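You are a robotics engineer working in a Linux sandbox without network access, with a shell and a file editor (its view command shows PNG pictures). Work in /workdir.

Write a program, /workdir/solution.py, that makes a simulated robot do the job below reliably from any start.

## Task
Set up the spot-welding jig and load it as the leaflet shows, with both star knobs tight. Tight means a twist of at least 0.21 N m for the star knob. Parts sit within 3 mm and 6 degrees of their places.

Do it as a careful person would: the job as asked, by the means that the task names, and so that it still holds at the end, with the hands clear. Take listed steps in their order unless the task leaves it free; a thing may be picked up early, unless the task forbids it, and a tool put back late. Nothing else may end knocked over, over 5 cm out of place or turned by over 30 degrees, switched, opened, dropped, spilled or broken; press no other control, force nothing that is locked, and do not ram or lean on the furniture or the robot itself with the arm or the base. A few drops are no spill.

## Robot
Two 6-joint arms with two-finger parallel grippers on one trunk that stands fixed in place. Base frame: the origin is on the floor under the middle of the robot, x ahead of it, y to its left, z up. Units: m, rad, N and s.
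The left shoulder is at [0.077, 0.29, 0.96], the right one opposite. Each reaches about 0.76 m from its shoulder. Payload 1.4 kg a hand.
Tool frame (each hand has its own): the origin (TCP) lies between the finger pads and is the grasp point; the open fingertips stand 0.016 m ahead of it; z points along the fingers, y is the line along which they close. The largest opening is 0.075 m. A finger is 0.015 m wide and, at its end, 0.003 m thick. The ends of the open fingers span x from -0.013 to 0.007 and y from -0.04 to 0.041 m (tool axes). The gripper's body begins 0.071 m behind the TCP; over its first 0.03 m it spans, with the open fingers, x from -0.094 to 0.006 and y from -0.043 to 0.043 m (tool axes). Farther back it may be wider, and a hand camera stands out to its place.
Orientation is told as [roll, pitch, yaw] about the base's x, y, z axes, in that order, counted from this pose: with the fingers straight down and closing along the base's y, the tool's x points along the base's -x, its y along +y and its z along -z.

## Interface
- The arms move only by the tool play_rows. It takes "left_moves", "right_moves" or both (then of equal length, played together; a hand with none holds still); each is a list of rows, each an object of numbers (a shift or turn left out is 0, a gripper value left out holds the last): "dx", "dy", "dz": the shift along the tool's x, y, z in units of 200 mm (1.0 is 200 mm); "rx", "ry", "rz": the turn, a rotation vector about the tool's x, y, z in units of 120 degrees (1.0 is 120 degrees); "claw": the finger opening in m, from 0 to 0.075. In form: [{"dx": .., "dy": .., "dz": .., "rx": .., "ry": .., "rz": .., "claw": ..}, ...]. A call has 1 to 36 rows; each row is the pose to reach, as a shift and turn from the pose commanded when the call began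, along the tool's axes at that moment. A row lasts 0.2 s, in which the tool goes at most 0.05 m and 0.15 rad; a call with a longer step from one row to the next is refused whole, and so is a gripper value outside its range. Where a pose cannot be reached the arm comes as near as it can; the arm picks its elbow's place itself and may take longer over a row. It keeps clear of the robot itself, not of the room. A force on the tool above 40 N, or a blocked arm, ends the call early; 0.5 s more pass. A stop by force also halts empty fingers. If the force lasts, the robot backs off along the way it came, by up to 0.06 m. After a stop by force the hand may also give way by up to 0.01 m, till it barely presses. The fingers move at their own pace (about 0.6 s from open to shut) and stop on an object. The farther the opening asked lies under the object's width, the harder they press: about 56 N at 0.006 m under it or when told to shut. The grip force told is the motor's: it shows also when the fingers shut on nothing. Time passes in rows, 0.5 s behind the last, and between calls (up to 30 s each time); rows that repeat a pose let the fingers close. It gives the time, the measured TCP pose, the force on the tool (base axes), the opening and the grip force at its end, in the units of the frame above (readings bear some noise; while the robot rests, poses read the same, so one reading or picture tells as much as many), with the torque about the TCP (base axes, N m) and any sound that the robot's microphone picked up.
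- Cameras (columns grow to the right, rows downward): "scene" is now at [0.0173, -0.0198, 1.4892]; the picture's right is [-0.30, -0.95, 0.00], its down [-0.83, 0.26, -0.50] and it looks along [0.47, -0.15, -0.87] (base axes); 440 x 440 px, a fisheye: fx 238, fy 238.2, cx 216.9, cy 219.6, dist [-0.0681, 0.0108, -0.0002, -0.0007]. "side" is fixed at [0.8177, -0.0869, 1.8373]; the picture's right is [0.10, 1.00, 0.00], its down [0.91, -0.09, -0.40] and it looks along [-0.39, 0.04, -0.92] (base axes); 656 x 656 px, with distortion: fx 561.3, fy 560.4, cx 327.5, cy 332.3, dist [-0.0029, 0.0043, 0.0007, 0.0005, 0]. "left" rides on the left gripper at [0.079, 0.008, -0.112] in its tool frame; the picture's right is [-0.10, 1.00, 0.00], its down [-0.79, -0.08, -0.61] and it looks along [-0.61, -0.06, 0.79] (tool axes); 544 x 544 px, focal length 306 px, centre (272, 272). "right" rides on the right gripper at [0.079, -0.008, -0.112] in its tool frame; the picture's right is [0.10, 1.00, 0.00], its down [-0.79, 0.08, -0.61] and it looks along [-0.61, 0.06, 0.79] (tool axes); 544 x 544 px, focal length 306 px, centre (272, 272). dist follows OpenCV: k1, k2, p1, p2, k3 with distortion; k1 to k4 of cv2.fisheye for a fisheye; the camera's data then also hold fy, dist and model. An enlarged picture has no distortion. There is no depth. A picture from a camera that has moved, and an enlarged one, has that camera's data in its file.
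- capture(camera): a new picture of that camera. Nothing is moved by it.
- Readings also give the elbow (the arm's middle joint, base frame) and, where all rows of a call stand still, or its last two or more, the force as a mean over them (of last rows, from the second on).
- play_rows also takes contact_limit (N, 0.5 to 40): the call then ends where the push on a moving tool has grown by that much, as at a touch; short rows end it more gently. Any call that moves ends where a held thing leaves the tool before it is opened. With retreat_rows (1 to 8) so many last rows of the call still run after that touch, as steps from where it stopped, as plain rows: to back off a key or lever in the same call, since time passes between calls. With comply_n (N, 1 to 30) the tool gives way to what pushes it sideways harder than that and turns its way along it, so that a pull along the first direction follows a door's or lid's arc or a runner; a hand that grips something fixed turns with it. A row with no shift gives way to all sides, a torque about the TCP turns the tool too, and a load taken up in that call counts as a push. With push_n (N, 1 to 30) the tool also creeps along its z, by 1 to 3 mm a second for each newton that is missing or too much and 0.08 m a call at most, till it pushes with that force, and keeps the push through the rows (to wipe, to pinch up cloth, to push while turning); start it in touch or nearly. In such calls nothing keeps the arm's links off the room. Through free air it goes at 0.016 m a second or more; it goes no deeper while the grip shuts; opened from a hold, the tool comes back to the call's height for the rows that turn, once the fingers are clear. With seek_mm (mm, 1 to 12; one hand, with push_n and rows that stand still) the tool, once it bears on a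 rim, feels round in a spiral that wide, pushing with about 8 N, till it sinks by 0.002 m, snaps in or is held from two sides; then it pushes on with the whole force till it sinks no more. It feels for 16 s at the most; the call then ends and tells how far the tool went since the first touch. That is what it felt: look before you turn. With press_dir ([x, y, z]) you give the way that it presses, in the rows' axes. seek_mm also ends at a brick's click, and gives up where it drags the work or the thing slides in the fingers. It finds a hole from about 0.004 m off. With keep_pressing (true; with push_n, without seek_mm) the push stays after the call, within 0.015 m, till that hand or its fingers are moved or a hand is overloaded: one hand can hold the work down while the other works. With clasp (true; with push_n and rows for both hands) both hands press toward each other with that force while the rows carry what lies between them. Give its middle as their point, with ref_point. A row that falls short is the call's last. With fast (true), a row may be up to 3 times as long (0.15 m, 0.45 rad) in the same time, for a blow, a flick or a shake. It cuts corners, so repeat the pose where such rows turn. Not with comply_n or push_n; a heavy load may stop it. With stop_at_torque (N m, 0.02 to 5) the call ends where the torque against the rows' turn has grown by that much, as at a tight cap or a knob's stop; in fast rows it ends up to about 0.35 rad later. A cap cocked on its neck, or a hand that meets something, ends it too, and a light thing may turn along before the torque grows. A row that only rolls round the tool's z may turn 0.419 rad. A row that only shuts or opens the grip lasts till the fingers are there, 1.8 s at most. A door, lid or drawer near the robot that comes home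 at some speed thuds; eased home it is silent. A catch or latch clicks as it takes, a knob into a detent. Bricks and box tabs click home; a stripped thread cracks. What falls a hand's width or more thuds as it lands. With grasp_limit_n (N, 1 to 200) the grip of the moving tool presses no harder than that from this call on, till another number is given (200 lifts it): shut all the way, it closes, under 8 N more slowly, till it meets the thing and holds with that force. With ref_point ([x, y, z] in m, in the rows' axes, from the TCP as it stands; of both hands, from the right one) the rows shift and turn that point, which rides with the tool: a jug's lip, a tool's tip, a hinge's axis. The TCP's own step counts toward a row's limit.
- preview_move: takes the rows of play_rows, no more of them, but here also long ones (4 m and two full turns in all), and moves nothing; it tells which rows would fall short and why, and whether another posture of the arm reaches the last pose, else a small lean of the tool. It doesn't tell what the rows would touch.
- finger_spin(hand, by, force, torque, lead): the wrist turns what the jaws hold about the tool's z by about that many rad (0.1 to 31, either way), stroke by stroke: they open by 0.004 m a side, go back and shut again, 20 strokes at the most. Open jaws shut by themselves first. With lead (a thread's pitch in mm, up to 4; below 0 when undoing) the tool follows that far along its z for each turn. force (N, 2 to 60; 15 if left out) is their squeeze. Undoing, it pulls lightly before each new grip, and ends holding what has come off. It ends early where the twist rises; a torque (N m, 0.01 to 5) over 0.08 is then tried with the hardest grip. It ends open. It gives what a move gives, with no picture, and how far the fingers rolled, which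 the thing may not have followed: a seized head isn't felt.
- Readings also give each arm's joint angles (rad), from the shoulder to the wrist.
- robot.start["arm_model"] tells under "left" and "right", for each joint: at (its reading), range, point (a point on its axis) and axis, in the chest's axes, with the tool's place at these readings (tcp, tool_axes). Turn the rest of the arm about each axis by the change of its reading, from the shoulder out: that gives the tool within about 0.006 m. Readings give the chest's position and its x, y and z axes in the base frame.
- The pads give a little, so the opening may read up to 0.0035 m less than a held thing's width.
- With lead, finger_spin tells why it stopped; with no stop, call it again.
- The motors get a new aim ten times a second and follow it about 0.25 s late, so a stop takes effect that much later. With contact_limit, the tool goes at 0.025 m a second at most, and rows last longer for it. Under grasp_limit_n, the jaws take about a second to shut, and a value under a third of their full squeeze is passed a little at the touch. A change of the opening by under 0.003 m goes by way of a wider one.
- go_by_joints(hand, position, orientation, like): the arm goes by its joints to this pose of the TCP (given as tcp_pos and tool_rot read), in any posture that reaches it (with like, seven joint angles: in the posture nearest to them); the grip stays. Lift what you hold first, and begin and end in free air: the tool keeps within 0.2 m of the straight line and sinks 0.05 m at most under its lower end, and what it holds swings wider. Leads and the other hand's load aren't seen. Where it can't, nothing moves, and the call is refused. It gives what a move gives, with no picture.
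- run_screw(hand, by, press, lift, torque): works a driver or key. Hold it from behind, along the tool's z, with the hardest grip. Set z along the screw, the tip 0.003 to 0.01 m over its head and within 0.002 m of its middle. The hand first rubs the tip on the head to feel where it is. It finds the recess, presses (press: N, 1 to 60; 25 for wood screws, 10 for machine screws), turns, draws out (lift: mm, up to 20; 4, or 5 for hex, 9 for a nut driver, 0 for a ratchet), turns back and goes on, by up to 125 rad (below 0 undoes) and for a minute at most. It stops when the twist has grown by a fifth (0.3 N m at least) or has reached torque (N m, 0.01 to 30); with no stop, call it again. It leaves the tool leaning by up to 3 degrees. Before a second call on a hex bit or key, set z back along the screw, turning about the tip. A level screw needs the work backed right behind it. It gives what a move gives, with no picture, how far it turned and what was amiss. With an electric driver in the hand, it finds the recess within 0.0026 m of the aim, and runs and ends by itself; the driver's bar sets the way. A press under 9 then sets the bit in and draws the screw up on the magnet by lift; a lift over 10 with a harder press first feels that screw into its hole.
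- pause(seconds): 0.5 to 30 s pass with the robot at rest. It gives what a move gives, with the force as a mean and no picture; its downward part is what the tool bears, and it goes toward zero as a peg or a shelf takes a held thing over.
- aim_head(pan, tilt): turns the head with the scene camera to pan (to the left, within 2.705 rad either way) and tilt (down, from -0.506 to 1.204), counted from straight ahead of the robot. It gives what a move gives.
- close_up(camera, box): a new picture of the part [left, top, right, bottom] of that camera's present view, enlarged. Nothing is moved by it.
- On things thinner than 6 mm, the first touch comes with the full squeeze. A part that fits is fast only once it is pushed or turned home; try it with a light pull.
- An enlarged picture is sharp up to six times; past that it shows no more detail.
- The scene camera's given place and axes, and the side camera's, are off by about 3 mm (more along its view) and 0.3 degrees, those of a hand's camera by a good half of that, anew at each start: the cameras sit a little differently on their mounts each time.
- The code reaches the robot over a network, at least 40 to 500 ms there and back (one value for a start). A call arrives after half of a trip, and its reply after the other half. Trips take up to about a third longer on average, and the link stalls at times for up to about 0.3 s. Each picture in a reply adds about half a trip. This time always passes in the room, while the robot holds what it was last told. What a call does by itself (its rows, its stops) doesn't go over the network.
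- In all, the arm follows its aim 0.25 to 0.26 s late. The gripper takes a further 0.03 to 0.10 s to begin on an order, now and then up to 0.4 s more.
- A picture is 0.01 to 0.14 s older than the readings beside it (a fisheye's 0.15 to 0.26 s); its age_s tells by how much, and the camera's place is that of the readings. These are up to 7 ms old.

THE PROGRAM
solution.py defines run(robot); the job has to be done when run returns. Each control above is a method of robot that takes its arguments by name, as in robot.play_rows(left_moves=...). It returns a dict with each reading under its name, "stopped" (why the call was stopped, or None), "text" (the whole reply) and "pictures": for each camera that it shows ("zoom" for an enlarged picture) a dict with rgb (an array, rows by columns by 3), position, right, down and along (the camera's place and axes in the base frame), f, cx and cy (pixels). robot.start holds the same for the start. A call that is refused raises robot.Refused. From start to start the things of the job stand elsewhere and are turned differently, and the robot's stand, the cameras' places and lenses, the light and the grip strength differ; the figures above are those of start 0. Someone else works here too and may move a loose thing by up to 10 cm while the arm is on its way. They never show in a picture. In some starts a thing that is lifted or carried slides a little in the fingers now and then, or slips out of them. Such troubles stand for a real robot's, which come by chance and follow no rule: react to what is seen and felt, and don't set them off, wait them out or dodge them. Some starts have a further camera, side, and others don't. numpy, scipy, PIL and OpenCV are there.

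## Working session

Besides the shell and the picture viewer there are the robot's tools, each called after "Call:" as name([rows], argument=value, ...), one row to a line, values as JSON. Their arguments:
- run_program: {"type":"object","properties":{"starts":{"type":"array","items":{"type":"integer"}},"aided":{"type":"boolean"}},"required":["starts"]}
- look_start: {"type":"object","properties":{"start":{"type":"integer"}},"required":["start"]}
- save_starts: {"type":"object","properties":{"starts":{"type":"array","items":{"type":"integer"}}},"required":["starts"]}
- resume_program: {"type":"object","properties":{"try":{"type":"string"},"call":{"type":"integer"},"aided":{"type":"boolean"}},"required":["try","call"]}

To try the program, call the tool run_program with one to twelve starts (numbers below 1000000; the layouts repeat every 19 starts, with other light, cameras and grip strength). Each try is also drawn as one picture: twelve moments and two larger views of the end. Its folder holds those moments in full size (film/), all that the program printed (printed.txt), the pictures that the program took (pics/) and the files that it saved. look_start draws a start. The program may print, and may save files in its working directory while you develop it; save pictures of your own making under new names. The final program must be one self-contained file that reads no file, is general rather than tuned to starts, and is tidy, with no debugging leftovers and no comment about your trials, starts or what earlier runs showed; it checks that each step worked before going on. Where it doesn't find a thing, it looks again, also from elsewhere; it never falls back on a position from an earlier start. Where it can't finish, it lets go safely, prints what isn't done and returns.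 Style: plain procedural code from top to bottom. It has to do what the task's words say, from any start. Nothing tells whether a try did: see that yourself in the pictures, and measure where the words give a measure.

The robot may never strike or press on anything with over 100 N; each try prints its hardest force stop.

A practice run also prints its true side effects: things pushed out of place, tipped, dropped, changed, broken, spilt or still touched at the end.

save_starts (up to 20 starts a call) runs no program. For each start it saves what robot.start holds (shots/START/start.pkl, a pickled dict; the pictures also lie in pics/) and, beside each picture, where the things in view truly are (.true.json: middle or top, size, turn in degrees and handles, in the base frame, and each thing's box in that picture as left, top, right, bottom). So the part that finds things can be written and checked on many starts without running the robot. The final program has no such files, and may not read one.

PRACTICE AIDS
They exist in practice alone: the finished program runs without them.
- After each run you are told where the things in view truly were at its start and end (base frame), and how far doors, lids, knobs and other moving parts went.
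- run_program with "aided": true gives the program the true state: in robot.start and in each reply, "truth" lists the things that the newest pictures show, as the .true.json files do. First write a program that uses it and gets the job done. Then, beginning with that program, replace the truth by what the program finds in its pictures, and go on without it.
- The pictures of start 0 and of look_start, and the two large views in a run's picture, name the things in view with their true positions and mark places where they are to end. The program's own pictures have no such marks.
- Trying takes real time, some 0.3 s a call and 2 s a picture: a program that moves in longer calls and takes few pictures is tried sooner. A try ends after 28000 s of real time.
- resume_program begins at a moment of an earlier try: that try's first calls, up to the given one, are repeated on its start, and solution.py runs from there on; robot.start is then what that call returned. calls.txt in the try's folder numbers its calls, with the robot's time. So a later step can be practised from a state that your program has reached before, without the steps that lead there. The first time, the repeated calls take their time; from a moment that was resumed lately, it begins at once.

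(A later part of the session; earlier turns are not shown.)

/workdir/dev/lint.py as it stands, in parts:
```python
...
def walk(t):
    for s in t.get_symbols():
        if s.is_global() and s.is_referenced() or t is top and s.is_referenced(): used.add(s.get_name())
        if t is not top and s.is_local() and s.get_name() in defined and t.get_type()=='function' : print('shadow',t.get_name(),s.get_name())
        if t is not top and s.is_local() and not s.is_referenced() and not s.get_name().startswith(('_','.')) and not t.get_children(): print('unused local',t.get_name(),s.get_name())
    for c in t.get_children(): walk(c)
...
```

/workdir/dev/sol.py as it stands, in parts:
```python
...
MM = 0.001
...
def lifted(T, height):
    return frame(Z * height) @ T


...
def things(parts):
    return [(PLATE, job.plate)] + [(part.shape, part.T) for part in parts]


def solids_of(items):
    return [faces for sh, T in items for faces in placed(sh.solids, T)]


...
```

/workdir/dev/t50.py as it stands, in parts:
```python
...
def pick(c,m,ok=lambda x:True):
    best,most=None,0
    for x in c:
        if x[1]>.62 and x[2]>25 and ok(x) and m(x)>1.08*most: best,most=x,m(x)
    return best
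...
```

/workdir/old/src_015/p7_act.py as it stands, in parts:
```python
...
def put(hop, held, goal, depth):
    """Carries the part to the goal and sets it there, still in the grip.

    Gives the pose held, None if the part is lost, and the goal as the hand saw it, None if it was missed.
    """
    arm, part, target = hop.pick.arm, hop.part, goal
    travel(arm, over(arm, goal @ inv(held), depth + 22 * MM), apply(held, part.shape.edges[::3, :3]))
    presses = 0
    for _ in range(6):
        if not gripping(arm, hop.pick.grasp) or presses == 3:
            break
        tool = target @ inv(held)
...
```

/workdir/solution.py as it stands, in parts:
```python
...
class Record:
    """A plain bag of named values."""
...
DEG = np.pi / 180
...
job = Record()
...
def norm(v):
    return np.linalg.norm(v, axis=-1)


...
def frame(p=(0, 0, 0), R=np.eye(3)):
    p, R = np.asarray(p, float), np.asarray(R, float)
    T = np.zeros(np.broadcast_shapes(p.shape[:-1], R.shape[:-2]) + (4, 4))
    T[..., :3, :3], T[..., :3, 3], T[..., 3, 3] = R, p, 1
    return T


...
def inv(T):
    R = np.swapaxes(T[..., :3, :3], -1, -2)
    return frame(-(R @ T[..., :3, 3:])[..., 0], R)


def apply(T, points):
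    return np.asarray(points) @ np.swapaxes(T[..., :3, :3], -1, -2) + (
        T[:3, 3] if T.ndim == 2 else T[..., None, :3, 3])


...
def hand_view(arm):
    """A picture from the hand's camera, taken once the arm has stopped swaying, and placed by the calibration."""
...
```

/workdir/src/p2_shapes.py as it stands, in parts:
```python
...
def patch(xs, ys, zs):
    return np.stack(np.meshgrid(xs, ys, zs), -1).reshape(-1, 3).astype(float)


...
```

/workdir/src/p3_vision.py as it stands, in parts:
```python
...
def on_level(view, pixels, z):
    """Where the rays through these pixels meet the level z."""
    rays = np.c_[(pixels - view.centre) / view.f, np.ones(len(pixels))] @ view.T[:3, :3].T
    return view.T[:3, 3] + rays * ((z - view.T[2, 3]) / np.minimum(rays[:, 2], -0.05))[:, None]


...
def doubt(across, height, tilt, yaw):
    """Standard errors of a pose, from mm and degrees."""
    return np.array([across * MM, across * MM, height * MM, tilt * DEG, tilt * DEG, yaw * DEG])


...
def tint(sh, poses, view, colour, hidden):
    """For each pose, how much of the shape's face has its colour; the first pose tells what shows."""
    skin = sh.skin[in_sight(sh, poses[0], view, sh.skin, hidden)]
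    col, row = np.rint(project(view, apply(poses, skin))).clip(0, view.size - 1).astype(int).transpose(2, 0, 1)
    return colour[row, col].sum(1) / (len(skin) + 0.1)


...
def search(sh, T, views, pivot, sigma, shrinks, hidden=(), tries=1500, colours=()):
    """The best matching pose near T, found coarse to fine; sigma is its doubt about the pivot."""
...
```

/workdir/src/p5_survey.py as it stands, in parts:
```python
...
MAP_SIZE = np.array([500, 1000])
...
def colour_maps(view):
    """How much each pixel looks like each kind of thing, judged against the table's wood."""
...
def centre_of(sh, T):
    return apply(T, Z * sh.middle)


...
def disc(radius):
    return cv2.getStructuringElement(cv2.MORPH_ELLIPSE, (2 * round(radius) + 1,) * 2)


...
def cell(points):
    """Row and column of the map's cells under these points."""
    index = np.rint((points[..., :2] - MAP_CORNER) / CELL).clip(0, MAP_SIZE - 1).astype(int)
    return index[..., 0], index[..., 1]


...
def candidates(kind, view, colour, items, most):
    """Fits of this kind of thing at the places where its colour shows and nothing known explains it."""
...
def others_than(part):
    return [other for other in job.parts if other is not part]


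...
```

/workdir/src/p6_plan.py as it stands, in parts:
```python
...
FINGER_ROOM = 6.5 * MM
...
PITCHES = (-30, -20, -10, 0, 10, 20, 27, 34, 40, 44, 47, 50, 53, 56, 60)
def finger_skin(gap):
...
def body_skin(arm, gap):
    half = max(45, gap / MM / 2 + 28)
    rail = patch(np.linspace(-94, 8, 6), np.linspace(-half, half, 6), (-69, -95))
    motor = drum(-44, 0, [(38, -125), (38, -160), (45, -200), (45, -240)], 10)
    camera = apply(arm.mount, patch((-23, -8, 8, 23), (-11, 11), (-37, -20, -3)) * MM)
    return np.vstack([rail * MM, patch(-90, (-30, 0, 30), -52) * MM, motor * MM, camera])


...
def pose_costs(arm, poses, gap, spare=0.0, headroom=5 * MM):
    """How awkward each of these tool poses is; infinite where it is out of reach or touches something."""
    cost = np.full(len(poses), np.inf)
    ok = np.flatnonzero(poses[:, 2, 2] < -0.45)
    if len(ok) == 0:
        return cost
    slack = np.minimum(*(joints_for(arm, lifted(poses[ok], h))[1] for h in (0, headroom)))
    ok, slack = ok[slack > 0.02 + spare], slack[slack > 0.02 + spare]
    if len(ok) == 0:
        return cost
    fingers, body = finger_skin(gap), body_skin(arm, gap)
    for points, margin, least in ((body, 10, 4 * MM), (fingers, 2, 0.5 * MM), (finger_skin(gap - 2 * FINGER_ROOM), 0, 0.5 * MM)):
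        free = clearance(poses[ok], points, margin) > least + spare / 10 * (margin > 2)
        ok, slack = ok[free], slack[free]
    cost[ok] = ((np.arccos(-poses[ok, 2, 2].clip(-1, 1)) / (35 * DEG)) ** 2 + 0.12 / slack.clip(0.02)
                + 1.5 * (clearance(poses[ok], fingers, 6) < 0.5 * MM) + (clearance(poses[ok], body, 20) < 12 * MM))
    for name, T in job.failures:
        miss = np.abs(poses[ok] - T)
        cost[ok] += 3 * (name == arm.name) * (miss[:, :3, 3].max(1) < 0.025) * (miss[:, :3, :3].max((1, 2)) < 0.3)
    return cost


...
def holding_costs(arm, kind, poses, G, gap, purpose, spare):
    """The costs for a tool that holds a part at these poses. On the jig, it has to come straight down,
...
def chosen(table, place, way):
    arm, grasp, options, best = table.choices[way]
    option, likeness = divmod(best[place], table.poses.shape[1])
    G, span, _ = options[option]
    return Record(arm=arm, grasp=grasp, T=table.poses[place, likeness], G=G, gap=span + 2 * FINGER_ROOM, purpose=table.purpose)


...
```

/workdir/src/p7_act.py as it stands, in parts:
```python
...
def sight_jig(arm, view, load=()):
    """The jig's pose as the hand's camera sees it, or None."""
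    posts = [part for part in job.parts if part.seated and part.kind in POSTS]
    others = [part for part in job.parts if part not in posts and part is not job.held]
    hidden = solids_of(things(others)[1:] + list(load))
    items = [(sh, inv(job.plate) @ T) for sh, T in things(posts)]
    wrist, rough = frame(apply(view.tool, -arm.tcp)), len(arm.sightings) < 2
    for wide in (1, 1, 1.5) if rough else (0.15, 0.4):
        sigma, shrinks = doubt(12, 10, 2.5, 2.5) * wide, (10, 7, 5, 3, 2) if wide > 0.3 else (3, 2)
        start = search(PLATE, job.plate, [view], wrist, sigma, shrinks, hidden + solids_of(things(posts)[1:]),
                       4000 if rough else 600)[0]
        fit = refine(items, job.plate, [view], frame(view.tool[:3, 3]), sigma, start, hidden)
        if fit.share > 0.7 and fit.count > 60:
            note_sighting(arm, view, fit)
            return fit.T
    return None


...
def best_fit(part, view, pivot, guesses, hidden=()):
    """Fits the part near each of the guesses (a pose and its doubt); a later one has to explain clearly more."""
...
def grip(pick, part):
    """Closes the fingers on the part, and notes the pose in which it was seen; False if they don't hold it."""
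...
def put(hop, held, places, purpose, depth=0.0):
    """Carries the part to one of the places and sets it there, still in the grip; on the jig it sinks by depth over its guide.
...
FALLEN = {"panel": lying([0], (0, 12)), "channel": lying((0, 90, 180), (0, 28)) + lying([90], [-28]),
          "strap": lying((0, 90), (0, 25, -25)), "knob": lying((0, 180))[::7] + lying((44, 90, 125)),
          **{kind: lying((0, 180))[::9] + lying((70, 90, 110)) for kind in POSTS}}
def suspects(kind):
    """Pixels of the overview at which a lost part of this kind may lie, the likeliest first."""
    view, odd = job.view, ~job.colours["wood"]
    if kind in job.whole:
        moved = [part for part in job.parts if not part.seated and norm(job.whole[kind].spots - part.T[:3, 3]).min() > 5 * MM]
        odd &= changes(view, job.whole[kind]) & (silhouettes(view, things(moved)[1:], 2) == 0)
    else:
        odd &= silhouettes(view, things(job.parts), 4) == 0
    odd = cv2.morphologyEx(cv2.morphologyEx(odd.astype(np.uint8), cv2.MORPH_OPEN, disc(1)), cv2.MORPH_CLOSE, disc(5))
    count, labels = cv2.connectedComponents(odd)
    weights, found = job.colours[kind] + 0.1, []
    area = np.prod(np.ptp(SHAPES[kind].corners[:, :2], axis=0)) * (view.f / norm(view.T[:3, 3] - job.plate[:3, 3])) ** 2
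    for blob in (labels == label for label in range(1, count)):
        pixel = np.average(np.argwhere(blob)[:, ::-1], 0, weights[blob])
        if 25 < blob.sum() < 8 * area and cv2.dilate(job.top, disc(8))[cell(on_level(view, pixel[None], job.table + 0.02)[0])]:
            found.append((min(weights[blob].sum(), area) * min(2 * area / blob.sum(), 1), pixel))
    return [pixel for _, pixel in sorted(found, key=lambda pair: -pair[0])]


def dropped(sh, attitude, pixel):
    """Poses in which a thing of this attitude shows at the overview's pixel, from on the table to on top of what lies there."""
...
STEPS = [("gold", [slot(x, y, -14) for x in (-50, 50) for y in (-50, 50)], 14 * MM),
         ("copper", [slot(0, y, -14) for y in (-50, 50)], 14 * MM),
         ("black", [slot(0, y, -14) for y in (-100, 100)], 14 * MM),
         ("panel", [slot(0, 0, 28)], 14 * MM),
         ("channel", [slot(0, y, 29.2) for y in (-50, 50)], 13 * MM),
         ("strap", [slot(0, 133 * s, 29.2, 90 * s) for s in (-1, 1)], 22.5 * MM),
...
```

View /workdir/v/a.png

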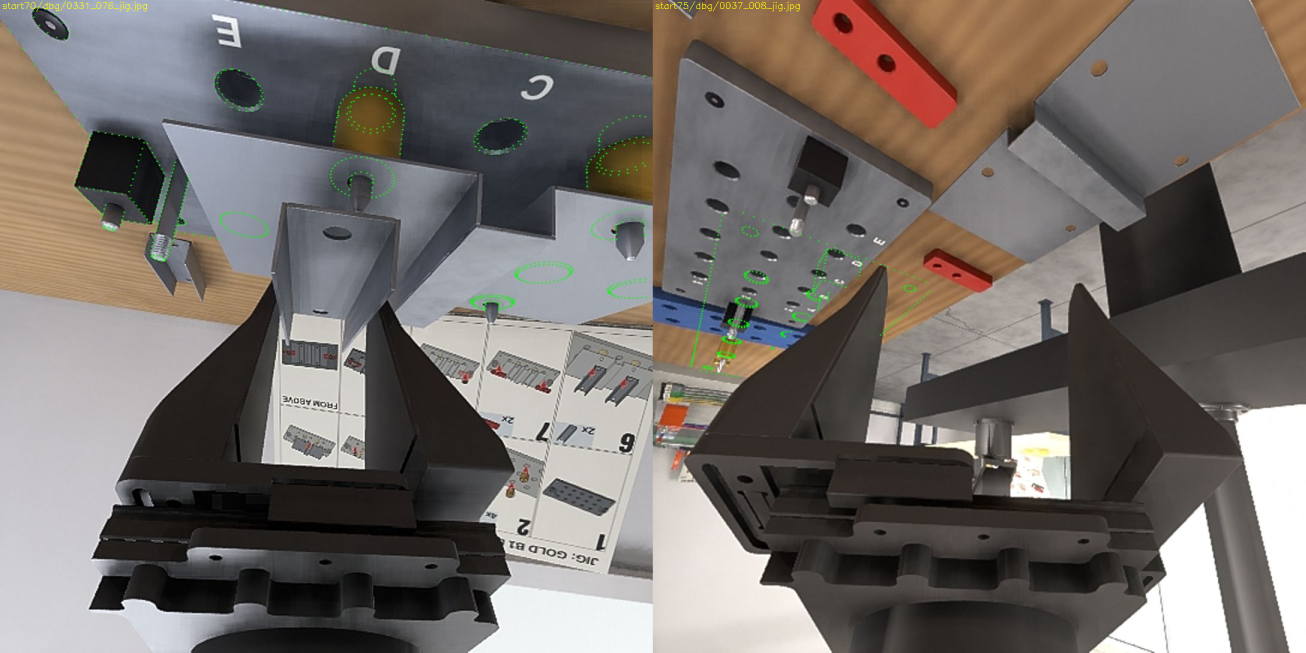

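```bash
cd /workdir && python3 - <<'EOF'
p='src/p7_act.py'; s=open(p).read()
s=s.replace('''    """The jig's pose as the hand's camera sees it, or None."""
''','''    """The jig's pose as the hand's camera sees it, or None. What covers the jig does so even if it seems a little higher."""
''')
s=s.replace('''    hidden = solids_of(things(others)[1:] + list(load))
''','''    covers = [(part.shape, lifted(part.T, 3 * MM)) for part in others if part.seated and part.kind == "panel"]
    hidden = solids_of(things(others)[1:] + covers + list(load))
''')
open(p,'w').write(s)
EOF
awk 'length>120 {print FILENAME":"FNR": "$0}' src/p*.py | sed 's/src\///'
```

```text
p2_shapes.py:93:                       patch(np.linspace(-54, 54, 7), (-17.5, -16.3, 16.3, 17.5), 14), patch(np.linspace(-40, 40, 7), (-9, 9), -0.1)])
p3_vision.py:118:     return (score + 0.4 * sum(tint(sh, poses, view, colour, hidden) for view, colour in zip(views, colours))) / len(views)
p3_vision.py:155:     Tells the count of edge points in view, the share of them that lie on edges, and how many patches of picture these cover.
p5_survey.py:73:     gold, copper, strap, cool = (vivid * ((hue > a) & (hue < b)) for a, b in ((-150, -54), (-54, -3), (-3, 72), (78, 170)))
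p5_survey.py:78:             "knob": np.maximum(grey * (light < 0.05), dark), "panel": grey * (light > -0.6), "channel": grey * (light > -1.3)}
p5_survey.py:160:     fit.rating = (1.5 * edges + 0.5) * fit.share * min(inside + 0.3, 1) * min(fit.count / 50, 1) * (1 - min(2 * spill, 0.3))
p5_survey.py:199:     return Record(kind=kind, shape=SHAPES[kind], T=T, rating=rating, seated=False, tight=False, sure=kind not in job.whole)
p5_survey.py:211:         fits = [fit for kind in group for fit in candidates(kind, view, colours[kind], things(job.parts), COUNTS[kind] + 4)]
p6_plan.py:32:             area = tuple(slice(max(i.min() - 1, 0), min(i.max() + 2, n)) for i, n in zip(cell(apply(T, hull)), MAP_SIZE))
p6_plan.py:75:         spots = [(28, a) for a in PITCHES + (-120, -110, -90, -70, -60, -34, 70, 90, 110, 120)] + [(35, a) for a in PITCHES[-6:]]
p6_plan.py:81:     along = {"knob": (0, -3), "strap": (-12, 12, -30, 30), "panel": (0, -25, 25), "channel": (0, -25, 25, -48, 48)}[kind]
p6_plan.py:132:     for points, margin, least in ((body, 10, 4 * MM), (fingers, 2, 0.5 * MM), (finger_skin(gap - 2 * FINGER_ROOM), 0, 0.5 * MM)):
p6_plan.py:185:     return Record(arm=arm, grasp=grasp, T=table.poses[place, likeness], G=G, gap=span + 2 * FINGER_ROOM, purpose=table.purpose)
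p6_plan.py:252:     return Record(part=part, pick=chosen(start, 0, way), put=chosen(tables[best][0], place, way), cost=totals[best].min())
p7_act.py:54:     """The jig's pose as the hand's camera sees it, or None. What covers the jig does so even if it seems a little higher."""
p7_act.py:92:         found = search(part.shape, T, [view], pivot, sigma, (8, 5, 3, 2)[int(sigma[:3].max() < 5 * MM):], hidden, 800)[0]
p7_act.py:104:     guesses = [(T, doubt(3, 1.5, tilt, yaw)), (T, doubt(9, 4.5, tilt, yaw))] + [(T, doubt(2, 3, tilt, 15))] * (part.kind == "knob")
p7_act.py:105:     return best_fit(part, hand_view(arm), frame(centre_of(part.shape, T)), guesses, solids_of(things(others_than(part))))
p7_act.py:110:     firm, slid, swung = np.array([(1.5, 1, 1.2, 0.8, 1, 0.8), (5, 1.5, 6, 2, 7, 2), (6, 2, 8, 4, 20, 4)]) * np.repeat((MM, DEG), 3)
p7_act.py:175:     helds = [frame(offset(seen, inv(pick.G))[:3] * (1, 0, 1)) @ inv(pick.grasp.G)] + [seen] * (pick.G is not pick.grasp.G)
p7_act.py:191:         cost = holding_costs(hop.pick.arm, hop.part.kind, lifted(options, 2 * MM), inv(held), hop.put.gap, purpose, -0.015)
p7_act.py:228:     """Carries the part to one of the places and sets it there, still in the grip; on the jig it sinks by depth over its guide.
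p7_act.py:335:         moved = [part for part in job.parts if not part.seated and norm(job.whole[kind].spots - part.T[:3, 3]).min() > 5 * MM]
p7_act.py:345:         if 25 < blob.sum() < 8 * area and cv2.dilate(job.top, disc(8))[cell(on_level(view, pixel[None], job.table + 0.02)[0])]:
p7_act.py:351:     """Poses in which a thing of this attitude shows at the overview's pixel, from on the table to on top of what lies there."""
p7_act.py:381:     spot, rays = centre_of(sh, dropped(sh, np.eye(4), pixel)[0]), [dropped(sh, attitude, pixel) for attitude in FALLEN[kind]]
p7_act.py:387:     views, hidden, colours = [job.view, close], solids_of(things(job.parts)), [job.colours[kind], colour_maps(close)[kind]]
p7_act.py:469:     """Grips a knob that sits on its stud and screws it down. It is tight if the twist rose, and it was felt or is seen to be down."""
p7_act.py:601:     steps = [Record(kind=kind, slots=job.plate @ np.array(slots), depth=depth, tries=0, searches=0) for kind, slots, depth in STEPS]
```

```bash
cd /workdir && cat > /tmp/tidy.py <<'EOF'
def sub(p,pairs):
    p='src/'+p; s=open(p).read()
    for a,b in pairs:
        assert s.count(a)==1,(p,a,s.count(a))
        s=s.replace(a,b)
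    open(p,'w').write(s)
sub('p2_shapes.py',[("16.3, 17.5), 14), patch(np.linspace(-40, 40, 7), (-9, 9), -0.1)])","16.3, 17.5), 14),\n                      patch(np.linspace(-40, 40, 7), (-9, 9), -0.1)])")])
sub('p3_vision.py',[("    return (score + 0.4 * sum(tint(sh, poses, view, colour, hidden) for view, colour in zip(views, colours))) / len(views)",
"    score += 0.4 * sum(tint(sh, poses, view, colour, hidden) for view, colour in zip(views, colours))\n    return score / len(views)"),
("    Tells the count of edge points in view, the share of them that lie on edges, and how many patches of picture these cover.","    Tells the count of edge points in view, the share of them that lie on edges, and the extent that these cover.")])
sub('p5_survey.py',[("    gold, copper, strap, cool = (vivid * ((hue > a) & (hue < b)) for a, b in ((-150, -54), (-54, -3), (-3, 72), (78, 170)))",
"    hues = (-150, -54), (-54, -3), (-3, 72), (78, 170)\n    gold, copper, strap, cool = (vivid * ((hue > a) & (hue < b)) for a, b in hues)"),
('''dark), "panel": grey * (light > -0.6), "channel": grey * (light > -1.3)}''','''dark), "panel": grey * (light > -0.6),\n            "channel": grey * (light > -1.3)}'''),
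("    fit.rating = (1.5 * edges + 0.5) * fit.share * min(inside + 0.3, 1) * min(fit.count / 50, 1) * (1 - min(2 * spill, 0.3))",
"    fit.rating = (1.5 * edges + 0.5) * fit.share * min(fit.count / 50, 1)\n    fit.rating *= min(inside + 0.3, 1) * (1 - min(2 * spill, 0.3))"),
("rating=rating, seated=False, tight=False, sure=kind not in job.whole)","rating=rating, seated=False, tight=False,\n                  sure=kind not in job.whole)"),
("        fits = [fit for kind in group for fit in candidates(kind,","        fits = [fit for kind in group\n                for fit in candidates(kind,")])
sub('p6_plan.py',[("            area = tuple(slice(max(i.min() - 1, 0), min(i.max() + 2, n)) for i, n in zip(cell(apply(T, hull)), MAP_SIZE))",
"            cells = cell(apply(T, hull))\n            area = tuple(slice(max(i.min() - 1, 0), min(i.max() + 2, n)) for i, n in zip(cells, MAP_SIZE))"),
("110, 120)] + [(35, a) for a in PITCHES[-6:]]","110, 120)]\n        spots += [(35, a) for a in PITCHES[-6:]]"),
('''"panel": (0, -25, 25), "channel": (0, -25, 25, -48, 48)}[kind]''','''"panel": (0, -25, 25),\n             "channel": (0, -25, 25, -48, 48)}[kind]'''),
("    fingers, body = finger_skin(gap), body_skin(arm, gap)\n    for points, margin, least in ((body, 10, 4 * MM), (fingers, 2, 0.5 * MM), (finger_skin(gap - 2 * FINGER_ROOM), 0, 0.5 * MM)):",
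"    body, fingers, shut = body_skin(arm, gap), finger_skin(gap), finger_skin(gap - 2 * FINGER_ROOM)\n    for points, margin, least in ((body, 10, 4 * MM), (fingers, 2, 0.5 * MM), (shut, 0, 0.5 * MM)):"),
("gap=span + 2 * FINGER_ROOM, purpose=table.purpose)","gap=span + 2 * FINGER_ROOM,\n                  purpose=table.purpose)"),
("    return Record(part=part, pick=chosen(start, 0, way), put=chosen(tables[best][0], place, way), cost=totals[best].min())",
"    return Record(part=part, pick=chosen(start, 0, way), put=chosen(tables[best][0], place, way),\n                  cost=totals[best].min())")])
sub('p7_act.py',[('''or None. What covers the jig does so even if it seems a little higher."""''','''or None. The panel hides the posts even if they seem higher."""'''),
("        found = search(part.shape, T, [view], pivot, sigma, (8, 5, 3, 2)[int(sigma[:3].max() < 5 * MM):], hidden, 800)[0]",
"        shrinks = (5, 3, 2) if sigma[:3].max() < 5 * MM else (8, 5, 3, 2)\n        found = search(part.shape, T, [view], pivot, sigma, shrinks, hidden, 800)[0]"),
('''doubt(9, 4.5, tilt, yaw))] + [(T, doubt(2, 3, tilt, 15))] * (part.kind == "knob")
    return best_fit(part, hand_view(arm), frame(centre_of(part.shape, T)), guesses, solids_of(things(others_than(part))))''',
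'''doubt(9, 4.5, tilt, yaw))]
    if part.kind == "knob":
        guesses.append((T, doubt(2, 3, tilt, 15)))
    hidden = solids_of(things(others_than(part)))
    return best_fit(part, hand_view(arm), frame(centre_of(part.shape, T)), guesses, hidden)'''),
("    firm, slid, swung = np.array([(1.5, 1, 1.2, 0.8, 1, 0.8), (5, 1.5, 6, 2, 7, 2), (6, 2, 8, 4, 20, 4)]) * np.repeat((MM, DEG), 3)",
"    firm, slid, swung = np.repeat((MM, DEG), 3) * [(1.5, 1, 1.2, 0.8, 1, 0.8), (5, 1.5, 6, 2, 7, 2),\n                                                   (6, 2, 8, 4, 20, 4)]"),
("@ inv(pick.grasp.G)] + [seen] * (pick.G is not pick.grasp.G)","@ inv(pick.grasp.G)]\n    if pick.G is not pick.grasp.G:\n        helds.append(seen)"),
("        cost = holding_costs(hop.pick.arm, hop.part.kind, lifted(options, 2 * MM), inv(held), hop.put.gap, purpose, -0.015)",
"        cost = holding_costs(hop.pick.arm, hop.part.kind, lifted(options, 2 * MM), inv(held), hop.put.gap,\n                             purpose, -0.015)"),
('''sets it there, still in the grip; on the jig it sinks by depth over its guide.

    Gives the pose held, and the place, or None if it was missed.''','''sets it there, still in the grip.

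    On the jig it sinks by depth over its guide. Gives the pose held, and the place, or None if it was missed.'''),
("        moved = [part for part in job.parts if not part.seated and norm(","        moved = [part for part in job.parts\n                 if not part.seated and norm("),
("        if 25 < blob.sum() < 8 * area and cv2.dilate(job.top, disc(8))[cell(on_level(view, pixel[None], job.table + 0.02)[0])]:",
"        if 25 < blob.sum() < 8 * area and table[cell(on_level(view, pixel[None], job.table + 0.02)[0])]:"),
("    weights, found = job.colours[kind] + 0.1, []","    weights, table, found = job.colours[kind] + 0.1, cv2.dilate(job.top, disc(8)), []"),
('''shows at the overview's pixel, from on the table to on top of what lies there."""''','''shows at the overview's pixel, on the table or on what lies there."""'''),
("    spot, rays = centre_of(sh, dropped(sh, np.eye(4), pixel)[0]), [dropped(sh, attitude, pixel) for attitude in FALLEN[kind]]",
"    spot = centre_of(sh, dropped(sh, np.eye(4), pixel)[0])\n    rays = [dropped(sh, attitude, pixel) for attitude in FALLEN[kind]]"),
("    views, hidden, colours = [job.view, close], solids_of(things(job.parts)), [job.colours[kind], colour_maps(close)[kind]]",
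"    views, hidden = [job.view, close], solids_of(things(job.parts))\n    colours = [job.colours[kind], colour_maps(close)[kind]]"),
('''screws it down. It is tight if the twist rose, and it was felt or is seen to be down."""''','''screws it down.

    It is tight if the twist rose, and it was felt or is seen to be down.
    """'''),
("depth=depth, tries=0, searches=0) for kind, slots, depth in STEPS]","depth=depth, tries=0, searches=0)\n             for kind, slots, depth in STEPS]")])
EOF
python3 /tmp/tidy.py && python3 build.py && awk 'length>120' solution.py | wc -l; wc -l solution.py; python3 -c "
import ast,sys
t=ast.parse(open('solution.py').read())
defs=[n.name for n in t.body if isinstance(n,(ast.FunctionDef,ast.ClassDef))]+[x.id for n in t.body if isinstance(n,ast.Assign) for tg in n.targets for x in ast.walk(tg) if isinstance(x,ast.Name)]
used={n.id for n in ast.walk(t) if isinstance(n,ast.Name) and isinstance(n.ctx,ast.Load)}
print('unused',[d for d in defs if d not in used],'dups',{d for d in defs if defs.count(d)>1})
import builtins
names={n.id for n in ast.walk(t) if isinstance(n,ast.Name) and isinstance(n.ctx,ast.Store)}|{a.arg for n in ast.walk(t) if isinstance(n,ast.arguments) for a in n.args+([n.vararg] if n.vararg else [])+([n.kwarg] if n.kwarg else [])}
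print('undefined',used-names-set(defs)-set(dir(builtins)))
"; grep -n "print\|open(\|import " solution.py; cd dev; export OMP_NUM_THREADS=1; timeout 500 python3 replay.py 24 69 | tail -3; cd ..; mkdir -p old/src_025 && cp src/* old/src_025/
```

```text
0
1909 solution.py
unused ['run'] dups set()
undefined {'np', 'Rotation', 'cv2', 'misfit', 'ConvexHull', 'refusal'}
8:import cv2
9:import numpy as np
10:from scipy.spatial import ConvexHull
11:from scipy.spatial.transform import Rotation
1899:        print("Nothing is done: the jig's plate was not found.")
1906:        print("The robot refused a move:", refusal)
1909:    print("Not done: " + ", ".join(left) if left else "The jig is set up and loaded, and both knobs are tight.")
371 play_rows cpu 7.4 rss 300 peak 324
diverged 390 play_rows pause
end 300 324 cpu 66.564455222
```

Call:
run_program(starts=[1002,1003,1004,1005,1006,1007,1008,1009,1010,1011], aided=false)

```text
start 1002: the program ran to its end; ended at 1769 s after 676 calls; force stops 0; side effects: none; picture: runs/026_start1002/film.png
truly, at the start (base frame, m): locating post middle [0.414, -0.197, 0.768], turned -123.0 degrees; locating post middle [0.6, 0.271, 0.768], turned 82.0 degrees; locating post middle [0.644, 0.274, 0.768], turned 102.0 degrees; locating post middle [0.487, 0.332, 0.768], turned 13.0 degrees; rest post middle [0.641, -0.08, 0.761], turned -72.0 degrees; rest post middle [0.495, 0.041, 0.761], turned -175.0 degrees; backing post middle [0.551, 0.245, 0.761], turned 53.0 degrees; backing post middle [0.64, 0.214, 0.761], turned -169.0 degrees; ribbed panel middle [0.414, -0.529, 0.75], turned -61.0 degrees; steel channel middle [0.648, -0.259, 0.751], turned -17.0 degrees; clamp strap middle [0.358, -0.017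, 0.746], turned -30.0 degrees; steel channel middle [0.694, -0.522, 0.751], turned 65.0 degrees; clamp strap middle [0.355, -0.271, 0.746], turned 175.0 degrees; star knob middle [0.332, 0.109, 0.749], turned -45.0 degrees; star knob middle [0.494, 0.239, 0.749], turned 173.0 degrees; blue post holder middle [0.49, 0.125, 0.749], turned -90.0 degrees
truly, at the end (base frame, m): locating post middle [0.46, -0.2, 0.772], turned -139.0 degrees; locating post middle [0.56, -0.1, 0.772], turned 52.0 degrees; locating post middle [0.56, -0.2, 0.772], turned 57.0 degrees; locating post middle [0.46, -0.1, 0.772], turned -78.0 degrees; rest post middle [0.51, -0.25, 0.765], turned -102.0 degrees; rest post middle [0.51, -0.05, 0.765], turned 155.0 degrees; backing post middle [0.51, -0.1, 0.765], turned 67.0 degrees; backing post middle [0.51, -0.2, 0.765], turned -64.0 degrees; ribbed panel middle [0.511, -0.15, 0.796], turned -90.0 degrees; steel channel middle [0.509, -0.2, 0.798], turned -90.0 degrees; clamp strap middle [0.511, -0.017, 0.794], turned 93.0 degrees; steel channel middle [0.51, -0.099, 0.798], turned 90.0 degrees; clamp strap middle [0.51, -0.283, 0.794], turned -90.0 degrees; star knob middle [0.51, -0.286, 0.808], turned -156.0 degrees; star knob middle [0.51, -0.014, 0.808], turned 162.0 degrees
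The jig is set up and loaded, and both knobs are tight.

start 1003: the program ran to its end; ended at 1555 s after 652 calls; force stops 0; side effects: none; picture: runs/026_start1003/film.png
truly, at the start (base frame, m): locating post middle [0.584, -0.188, 0.768], turned 13.0 degrees; locating post middle [0.303, -0.327, 0.768], turned -124.0 degrees; locating post middle [0.461, 0.182, 0.768], turned 106.0 degrees; locating post middle [0.637, 0.214, 0.768], turned 54.0 degrees; rest post middle [0.582, 0.226, 0.761], turned -7.0 degrees; rest post middle [0.462, 0.237, 0.761], turned -175.0 degrees; backing post middle [0.298, -0.14, 0.761], turned -39.0 degrees; backing post middle [0.594, 0.046, 0.761], turned -111.0 degrees; ribbed panel middle [0.352, -0.559, 0.75], turned -87.0 degrees; steel channel middle [0.553, -0.427, 0.751], turned -85.0 degrees; clamp strap middle [0.314, -0.061, 0.746], turned 14.0 degrees; steel channel middle [0.526, -0.551, 0.751], turned 73.0 degrees; clamp strap middle [0.292, -0.391, 0.746], turned -171.0 degrees; star knob middle [0.339, 0.203, 0.749], turned 97.0 degrees; star knob middle [0.606, 0.161, 0.749], turned -7.0 degrees; blue post holder middle [0.44, 0.075, 0.749], turned -90.0 degrees
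truly, at the end (base frame, m): locating post middle [0.41, -0.15, 0.772], turned -2.0 degrees; locating post middle [0.41, -0.25, 0.772], turned 176.0 degrees; locating post middle [0.51, -0.25, 0.772], turned 31.0 degrees; locating post middle [0.51, -0.15, 0.772], turned 10.0 degrees; rest post middle [0.46, -0.3, 0.765], turned -37.0 degrees; rest post middle [0.46, -0.1, 0.765], turned 111.0 degrees; backing post middle [0.46, -0.25, 0.765], turned -9.0 degrees; backing post middle [0.46, -0.15, 0.765], turned -110.0 degrees; ribbed panel middle [0.461, -0.2, 0.796], turned -90.0 degrees; steel channel middle [0.461, -0.249, 0.798], turned -90.0 degrees; clamp strap middle [0.46, -0.333, 0.794], turned -90.0 degrees; steel channel middle [0.46, -0.15, 0.798], turned 90.0 degrees; clamp strap middle [0.46, -0.067, 0.794], turned 90.0 degrees; star knob middle [0.46, -0.336, 0.808], turned 10.0 degrees; star knob middle [0.46, -0.064, 0.808], turned -19.0 degrees
The jig is set up and loaded, and both knobs are tight.

start 1004: the program ran to its end; ended at 2801 s after 1261 calls; force stops 0; side effects: none; picture: runs/026_start1004/film.png
truly, at the start (base frame, m): locating post middle [0.636, 0.219, 0.768], turned 38.0 degrees; locating post middle [0.581, 0.146, 0.768], turned 162.0 degrees; locating post middle [0.598, -0.174, 0.768], turned -144.0 degrees; locating post middle [0.327, -0.111, 0.768], turned -59.0 degrees; rest post middle [0.586, -0.125, 0.761], turned -67.0 degrees; rest post middle [0.438, 0.271, 0.761], turned 91.0 degrees; backing post middle [0.596, 0.313, 0.761], turned 12.0 degrees; backing post middle [0.287, 0.246, 0.761], turned -142.0 degrees; ribbed panel middle [0.382, -0.43, 0.75], turned -90.0 degrees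; steel channel middle [0.308, -0.22, 0.751], turned -8.0 degrees; clamp strap middle [0.285, -0.008, 0.746], turned 92.0 degrees; steel channel middle [0.551, -0.41, 0.751], turned 66.0 degrees; clamp strap middle [0.283, 0.103, 0.746], turned 113.0 degrees; star knob middle [0.358, 0.311, 0.749], turned 144.0 degrees; star knob middle [0.611, 0.035, 0.749], turned 28.0 degrees; blue post holder middle [0.44, 0.175, 0.749], turned -90.0 degrees
truly, at the end (base frame, m): locating post middle [0.51, -0.05, 0.772], turned 52.0 degrees; locating post middle [0.51, -0.15, 0.772], turned -139.0 degrees; locating post middle [0.41, -0.05, 0.772], turned -115.0 degrees; locating post middle [0.41, -0.15, 0.772], turned 142.0 degrees; rest post middle [0.46, -0.2, 0.765], turned -155.0 degrees; backing post middle [0.46, -0.15, 0.765], turned -14.0 degrees; backing post middle [0.46, -0.05, 0.765], turned -97.0 degrees; ribbed panel middle [0.46, -0.099, 0.796], turned -90.0 degrees; steel channel middle [0.46, -0.15, 0.798], turned -90.0 degrees; clamp strap middle [0.46, -0.233, 0.794], turned -90.0 degrees; steel channel middle [0.459, -0.05, 0.798], turned 90.0 degrees; clamp strap middle [0.461, 0.033, 0.794], turned 93.0 degrees; star knob middle [0.46, 0.036, 0.808], turned -123.0 degrees; star knob middle [0.46, -0.236, 0.808], turned -78.0 degrees
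The jig is set up and loaded, and both knobs are tight.

start 1005: the program ran to its end; ended at 1869 s after 726 calls; force stops 0; side effects: none; picture: runs/026_start1005/film.png
truly, at the start (base frame, m): locating post middle [0.384, 0.238, 0.768], turned 80.0 degrees; locating post middle [0.589, 0.194, 0.768], turned 9.0 degrees; locating post middle [0.701, 0.096, 0.768], turned -109.0 degrees; locating post middle [0.569, 0.478, 0.768], turned -55.0 degrees; rest post middle [0.684, -0.097, 0.761], turned -48.0 degrees; rest post middle [0.459, 0.077, 0.761], turned 121.0 degrees; backing post middle [0.482, 0.195, 0.761], turned 82.0 degrees; backing post middle [0.429, 0.37, 0.761], turned 42.0 degrees; ribbed panel middle [0.542, -0.423, 0.75], turned 89.0 degrees; steel channel middle [0.408, -0.012, 0.751], turned -66.0 degrees; clamp strap middle [0.377, 0.128, 0.746], turned -84.0 degrees; steel channel middle [0.718, -0.244, 0.751], turned 93.0 degrees; clamp strap middle [0.475, -0.255, 0.746], turned -154.0 degrees; star knob middle [0.448, 0.139, 0.749], turned -62.0 degrees; star knob middle [0.744, 0.214, 0.749], turned -160.0 degrees; blue post holder middle [0.54, 0.275, 0.749], turned -90.0 degrees
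truly, at the end (base frame, m): locating post middle [0.51, 0.05, 0.772], turned -117.0 degrees; locating post middle [0.61, 0.05, 0.772], turned -82.0 degrees; locating post middle [0.61, -0.05, 0.772], turned -79.0 degrees; locating post middle [0.51, -0.05, 0.772], turned -146.0 degrees; rest post middle [0.56, -0.1, 0.765], turned -63.0 degrees; rest post middle [0.56, 0.1, 0.765], turned 106.0 degrees; backing post middle [0.56, -0.05, 0.765], turned 52.0 degrees; backing post middle [0.56, 0.05, 0.765], turned -48.0 degrees; ribbed panel middle [0.56, 0.0, 0.796], turned 90.0 degrees; steel channel middle [0.56, -0.05, 0.798], turned -90.0 degrees; clamp strap middle [0.561, 0.133, 0.794], turned 93.0 degrees; steel channel middle [0.56, 0.051, 0.798], turned 90.0 degrees; clamp strap middle [0.559, -0.133, 0.794], turned -87.0 degrees; star knob middle [0.56, 0.136, 0.808], turned -64.0 degrees; star knob middle [0.56, -0.136, 0.808], turned 158.0 degrees
The jig is set up and loaded, and both knobs are tight.

start 1006: the program ran to its end; ended at 1714 s after 716 calls; force stops 0; side effects: none; picture: runs/026_start1006/film.png
truly, at the start (base frame, m): locating post middle [0.448, 0.548, 0.768], turned 112.0 degrees; locating post middle [0.446, 0.597, 0.768], turned 10.0 degrees; locating post middle [0.305, 0.405, 0.768], turned 30.0 degrees; locating post middle [0.324, 0.241, 0.768], turned 39.0 degrees; rest post middle [0.6, 0.428, 0.752], turned 82.0 degrees; rest post middle [0.291, 0.605, 0.761], turned 59.0 degrees; backing post middle [0.633, 0.422, 0.761], turned -80.0 degrees; backing post middle [0.597, 0.131, 0.761], turned 76.0 degrees; ribbed panel middle [0.307, -0.068, 0.75], turned -89.0 degrees; steel channel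 middle [0.593, -0.038, 0.751], turned 75.0 degrees; clamp strap middle [0.29, 0.106, 0.746], turned -1.0 degrees; steel channel middle [0.573, -0.124, 0.751], turned -90.0 degrees; clamp strap middle [0.451, -0.043, 0.746], turned -6.0 degrees; star knob middle [0.318, 0.334, 0.749], turned 132.0 degrees; star knob middle [0.608, 0.222, 0.749], turned 144.0 degrees; blue post holder middle [0.449, 0.451, 0.749], turned -84.0 degrees
truly, at the end (base frame, m): locating post middle [0.51, 0.25, 0.772], turned 82.0 degrees; locating post middle [0.51, 0.15, 0.772], turned -12.0 degrees; locating post middle [0.41, 0.15, 0.772], turned 47.0 degrees; locating post middle [0.41, 0.25, 0.772], turned -6.0 degrees; rest post middle [0.46, 0.1, 0.765], turned 98.0 degrees; rest post middle [0.46, 0.3, 0.765], turned -151.0 degrees; backing post middle [0.46, 0.15, 0.765], turned -111.0 degrees; backing post middle [0.46, 0.25, 0.765], turned 136.0 degrees; ribbed panel middle [0.46, 0.2, 0.796], turned -90.0 degrees; steel channel middle [0.46, 0.15, 0.798], turned 90.0 degrees; clamp strap middle [0.46, 0.333, 0.794], turned 90.0 degrees; steel channel middle [0.46, 0.25, 0.798], turned 90.0 degrees; clamp strap middle [0.46, 0.067, 0.794], turned -90.0 degrees; star knob middle [0.46, 0.336, 0.808], turned 160.0 degrees; star knob middle [0.46, 0.064, 0.808], turned 177.0 degrees
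The jig is set up and loaded, and both knobs are tight.

start 1007: the program ran to its end; ended at 1523 s after 644 calls; force stops 0; side effects: none; picture: runs/026_start1007/film.png
truly, at the start (base frame, m): locating post middle [0.542, 0.33, 0.768], turned 71.0 degrees; locating post middle [0.581, 0.031, 0.768], turned -114.0 degrees; locating post middle [0.649, 0.195, 0.768], turned 27.0 degrees; locating post middle [0.566, 0.112, 0.768], turned 5.0 degrees; rest post middle [0.33, -0.12, 0.761], turned -6.0 degrees; rest post middle [0.585, 0.269, 0.761], turned -2.0 degrees; backing post middle [0.654, 0.095, 0.761], turned -2.0 degrees; backing post middle [0.462, 0.296, 0.761], turned -140.0 degrees; ribbed panel middle [0.354, -0.441, 0.75], turned 106.0 degrees; steel channel middle [0.553, -0.334, 0.751], turned -60.0 degrees; clamp strap middle [0.593, -0.202, 0.746], turned -109.0 degrees; steel channel middle [0.488, -0.5, 0.751], turned -173.0 degrees; clamp strap middle [0.318, -0.246, 0.746], turned 58.0 degrees; star knob middle [0.273, 0.124, 0.749], turned 157.0 degrees; star knob middle [0.277, 0.236, 0.749], turned -179.0 degrees; blue post holder middle [0.44, 0.175, 0.749], turned -90.0 degrees
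truly, at the end (base frame, m): locating post middle [0.41, -0.05, 0.772], turned 26.0 degrees; locating post middle [0.51, -0.05, 0.772], turned -100.0 degrees; locating post middle [0.51, -0.15, 0.772], turned 12.0 degrees; locating post middle [0.41, -0.15, 0.772], turned 20.0 degrees; rest post middle [0.46, 0.0, 0.765], turned -121.0 degrees; backing post middle [0.46, -0.15, 0.765], turned -2.0 degrees; backing post middle [0.46, -0.05, 0.765], turned -141.0 degrees; ribbed panel middle [0.46, -0.1, 0.796], turned 90.0 degrees; steel channel middle [0.46, -0.05, 0.798], turned -90.0 degrees; clamp strap middle [0.461, 0.033, 0.794], turned 93.0 degrees; steel channel middle [0.46, -0.15, 0.798], turned -90.0 degrees; clamp strap middle [0.46, -0.233, 0.794], turned -90.0 degrees; star knob middle [0.46, -0.236, 0.808], turned 83.0 degrees; star knob middle [0.46, 0.036, 0.808], turned -137.0 degrees
The jig is set up and loaded, and both knobs are tight.

start 1008: the program ran to its end; ended at 486 s after 235 calls; force stops 0; side effects: none; picture: runs/026_start1008/film.png
truly, at the start (base frame, m): locating post middle [0.389, 0.551, 0.768], turned 159.0 degrees; locating post middle [0.606, 0.186, 0.768], turned -63.0 degrees; locating post middle [0.43, 0.634, 0.768], turned -83.0 degrees; locating post middle [0.689, 0.44, 0.768], turned 109.0 degrees; rest post middle [0.518, 0.392, 0.761], turned 62.0 degrees; rest post middle [0.297, 0.211, 0.761], turned 168.0 degrees; backing post middle [0.287, 0.565, 0.761], turned -13.0 degrees; backing post middle [0.331, 0.397, 0.761], turned -86.0 degrees; ribbed panel middle [0.387, -0.246, 0.75], turned 92.0 degrees; steel channel middle [0.652, 0.009, 0.751], turned 2.0 degrees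; clamp strap middle [0.31, 0.314, 0.746], turned -24.0 degrees; steel channel middle [0.532, -0.142, 0.751], turned 23.0 degrees; clamp strap middle [0.318, 0.106, 0.746], turned 113.0 degrees; star knob middle [0.546, 0.583, 0.749], turned 17.0 degrees; star knob middle [0.285, 0.461, 0.749], turned 115.0 degrees; blue post holder middle [0.44, 0.475, 0.749], turned -90.0 degrees
truly, at the end (base frame, m): locating post middle [0.41, 0.25, 0.772], turned 98.0 degrees; locating post middle [0.51, 0.25, 0.772], turned 0.0 degrees; locating post middle [0.482, 0.402, 0.753], turned 110.0 degrees; locating post middle [0.51, 0.15, 0.772], turned 145.0 degrees; rest post middle [0.518, 0.392, 0.761], turned 61.0 degrees; rest post middle [0.297, 0.211, 0.761], turned 168.0 degrees; backing post middle [0.287, 0.565, 0.761], turned -13.0 degrees; backing post middle [0.331, 0.397, 0.761], turned -86.0 degrees; ribbed panel middle [0.387, -0.246, 0.75], turned 92.0 degrees; steel channel middle [0.652, 0.009, 0.751], turned 2.0 degrees; clamp strap middle [0.31, 0.314, 0.746], turned -24.0 degrees; steel channel middle [0.532, -0.142, 0.751], turned 23.0 degrees; clamp strap middle [0.318, 0.106, 0.746], turned 113.0 degrees; star knob middle [0.546, 0.583, 0.749], turned 17.0 degrees; star knob middle [0.285, 0.461, 0.749], turned 115.0 degrees; blue post holder middle [0.44, 0.475, 0.749], turned -90.0 degrees
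Not done: gold, copper, black, panel, channel, strap, knob

start 1009: the program ran to its end; ended at 1497 s after 660 calls; force stops 0; side effects: none; picture: runs/026_start1009/film.png
truly, at the start (base frame, m): locating post middle [0.269, 0.36, 0.768], turned -90.0 degrees; locating post middle [0.382, 0.636, 0.768], turned -178.0 degrees; locating post middle [0.335, 0.383, 0.768], turned 10.0 degrees; locating post middle [0.645, 0.566, 0.768], turned 38.0 degrees; rest post middle [0.306, 0.202, 0.761], turned 44.0 degrees; rest post middle [0.621, 0.38, 0.761], turned 162.0 degrees; backing post middle [0.295, 0.544, 0.761], turned -14.0 degrees; backing post middle [0.289, 0.487, 0.761], turned 63.0 degrees; ribbed panel middle [0.377, -0.132, 0.75], turned -103.0 degrees; steel channel middle [0.615, 0.123, 0.751], turned -162.0 degrees; clamp strap middle [0.317, 0.288, 0.746], turned -82.0 degrees; steel channel middle [0.613, -0.108, 0.751], turned -139.0 degrees; clamp strap middle [0.294, 0.094, 0.746], turned 98.0 degrees; star knob middle [0.611, 0.489, 0.749], turned -55.0 degrees; star knob middle [0.511, 0.671, 0.749], turned -179.0 degrees; blue post holder middle [0.44, 0.475, 0.749], turned -90.0 degrees
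truly, at the end (base frame, m): locating post middle [0.41, 0.15, 0.772], turned -30.0 degrees; locating post middle [0.51, 0.25, 0.772], turned 136.0 degrees; locating post middle [0.51, 0.15, 0.772], turned 56.0 degrees; rest post middle [0.46, 0.3, 0.765], turned -1.0 degrees; rest post middle [0.46, 0.1, 0.765], turned 132.0 degrees; backing post middle [0.46, 0.15, 0.765], turned -59.0 degrees; backing post middle [0.46, 0.25, 0.765], turned -87.0 degrees; ribbed panel middle [0.461, 0.2, 0.796], turned -90.0 degrees; steel channel middle [0.46, 0.251, 0.798], turned -90.0 degrees; clamp strap middle [0.46, 0.333, 0.794], turned 90.0 degrees; steel channel middle [0.46, 0.15, 0.798], turned 90.0 degrees; clamp strap middle [0.46, 0.067, 0.794], turned -90.0 degrees; star knob middle [0.46, 0.064, 0.808], turned -64.0 degrees; star knob middle [0.46, 0.336, 0.808], turned 144.0 degrees; blue post holder middle [0.44, 0.475, 0.749], turned -90.0 degrees
The jig is set up and loaded, and both knobs are tight.

start 1010: the program ran to its end; ended at 1733 s after 682 calls; force stops 0; side effects: none; picture: runs/026_start1010/film.png
truly, at the start (base frame, m): locating post middle [0.429, 0.409, 0.768], turned -23.0 degrees; locating post middle [0.292, 0.349, 0.768], turned 57.0 degrees; locating post middle [0.611, 0.288, 0.768], turned -102.0 degrees; locating post middle [0.59, 0.204, 0.768], turned 126.0 degrees; rest post middle [0.335, 0.188, 0.761], turned -155.0 degrees; rest post middle [0.368, 0.363, 0.761], turned 31.0 degrees; backing post middle [0.413, 0.191, 0.761], turned 33.0 degrees; backing post middle [0.405, 0.489, 0.761], turned -121.0 degrees; ribbed panel middle [0.359, -0.375, 0.75], turned 92.0 degrees; steel channel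 middle [0.472, -0.273, 0.751], turned 178.0 degrees; clamp strap middle [0.319, 0.016, 0.746], turned 98.0 degrees; steel channel middle [0.594, -0.324, 0.751], turned -41.0 degrees; clamp strap middle [0.314, -0.163, 0.746], turned -122.0 degrees; star knob middle [0.545, 0.454, 0.749], turned -154.0 degrees; star knob middle [0.478, 0.408, 0.749], turned 179.0 degrees; blue post holder middle [0.44, 0.275, 0.749], turned -90.0 degrees
truly, at the end (base frame, m): locating post middle [0.41, -0.05, 0.772], turned 101.0 degrees; locating post middle [0.41, 0.05, 0.772], turned 117.0 degrees; locating post middle [0.51, 0.05, 0.772], turned -87.0 degrees; locating post middle [0.51, -0.05, 0.772], turned 141.0 degrees; rest post middle [0.46, 0.1, 0.765], turned 145.0 degrees; rest post middle [0.46, -0.1, 0.765], turned -88.0 degrees; backing post middle [0.46, 0.05, 0.765], turned -162.0 degrees; backing post middle [0.46, -0.05, 0.765], turned 146.0 degrees; ribbed panel middle [0.461, 0.0, 0.796], turned 90.0 degrees; steel channel middle [0.46, -0.05, 0.798], turned 90.0 degrees; clamp strap middle [0.46, 0.133, 0.794], turned 90.0 degrees; steel channel middle [0.46, 0.049, 0.798], turned -90.0 degrees; clamp strap middle [0.459, -0.133, 0.794], turned -87.0 degrees; star knob middle [0.46, -0.136, 0.808], turned 161.0 degrees; star knob middle [0.46, 0.136, 0.808], turned -110.0 degrees
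The jig is set up and loaded, and both knobs are tight.

start 1011: the program ran to its end; ended at 1888 s after 696 calls; force stops 0; side effects: none; picture: runs/026_start1011/film.png
truly, at the start (base frame, m): locating post middle [0.299, 0.335, 0.768], turned 75.0 degrees; locating post middle [0.606, 0.052, 0.768], turned -24.0 degrees; locating post middle [0.314, 0.236, 0.768], turned 143.0 degrees; locating post middle [0.605, 0.144, 0.768], turned -179.0 degrees; rest post middle [0.432, 0.25, 0.752], turned -5.0 degrees; rest post middle [0.435, 0.415, 0.761], turned -166.0 degrees; backing post middle [0.28, 0.538, 0.761], turned -93.0 degrees; backing post middle [0.589, 0.458, 0.761], turned 180.0 degrees; ribbed panel middle [0.362, -0.333, 0.75], turned -97.0 degrees; steel channel middle [0.569, -0.218, 0.751], turned 51.0 degrees; clamp strap middle [0.312, 0.137, 0.746], turned -32.0 degrees; steel channel middle [0.522, -0.368, 0.751], turned 35.0 degrees; clamp strap middle [0.322, -0.15, 0.746], turned 57.0 degrees; star knob middle [0.49, 0.442, 0.749], turned -136.0 degrees; star knob middle [0.418, 0.512, 0.749], turned -18.0 degrees; blue post holder middle [0.44, 0.325, 0.749], turned -90.0 degrees
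truly, at the end (base frame, m): locating post middle [0.41, 0.0, 0.772], turned 91.0 degrees; locating post middle [0.51, 0.0, 0.772], turned 20.0 degrees; locating post middle [0.41, 0.1, 0.772], turned 37.0 degrees; locating post middle [0.51, 0.1, 0.772], turned -150.0 degrees; rest post middle [0.46, -0.05, 0.765], turned -25.0 degrees; rest post middle [0.46, 0.15, 0.765], turned 164.0 degrees; backing post middle [0.46, 0.1, 0.765], turned 147.0 degrees; backing post middle [0.46, 0.0, 0.765], turned 91.0 degrees; ribbed panel middle [0.459, 0.05, 0.796], turned -90.0 degrees; steel channel middle [0.459, 0.1, 0.798], turned 90.0 degrees; clamp strap middle [0.46, 0.183, 0.794], turned 91.0 degrees; steel channel middle [0.459, 0.0, 0.798], turned 90.0 degrees; clamp strap middle [0.46, -0.083, 0.794], turned -90.0 degrees; star knob middle [0.46, -0.086, 0.808], turned -138.0 degrees; star knob middle [0.46, 0.186, 0.808], turned -53.0 degrees
The jig is set up and loaded, and both knobs are tight.
```

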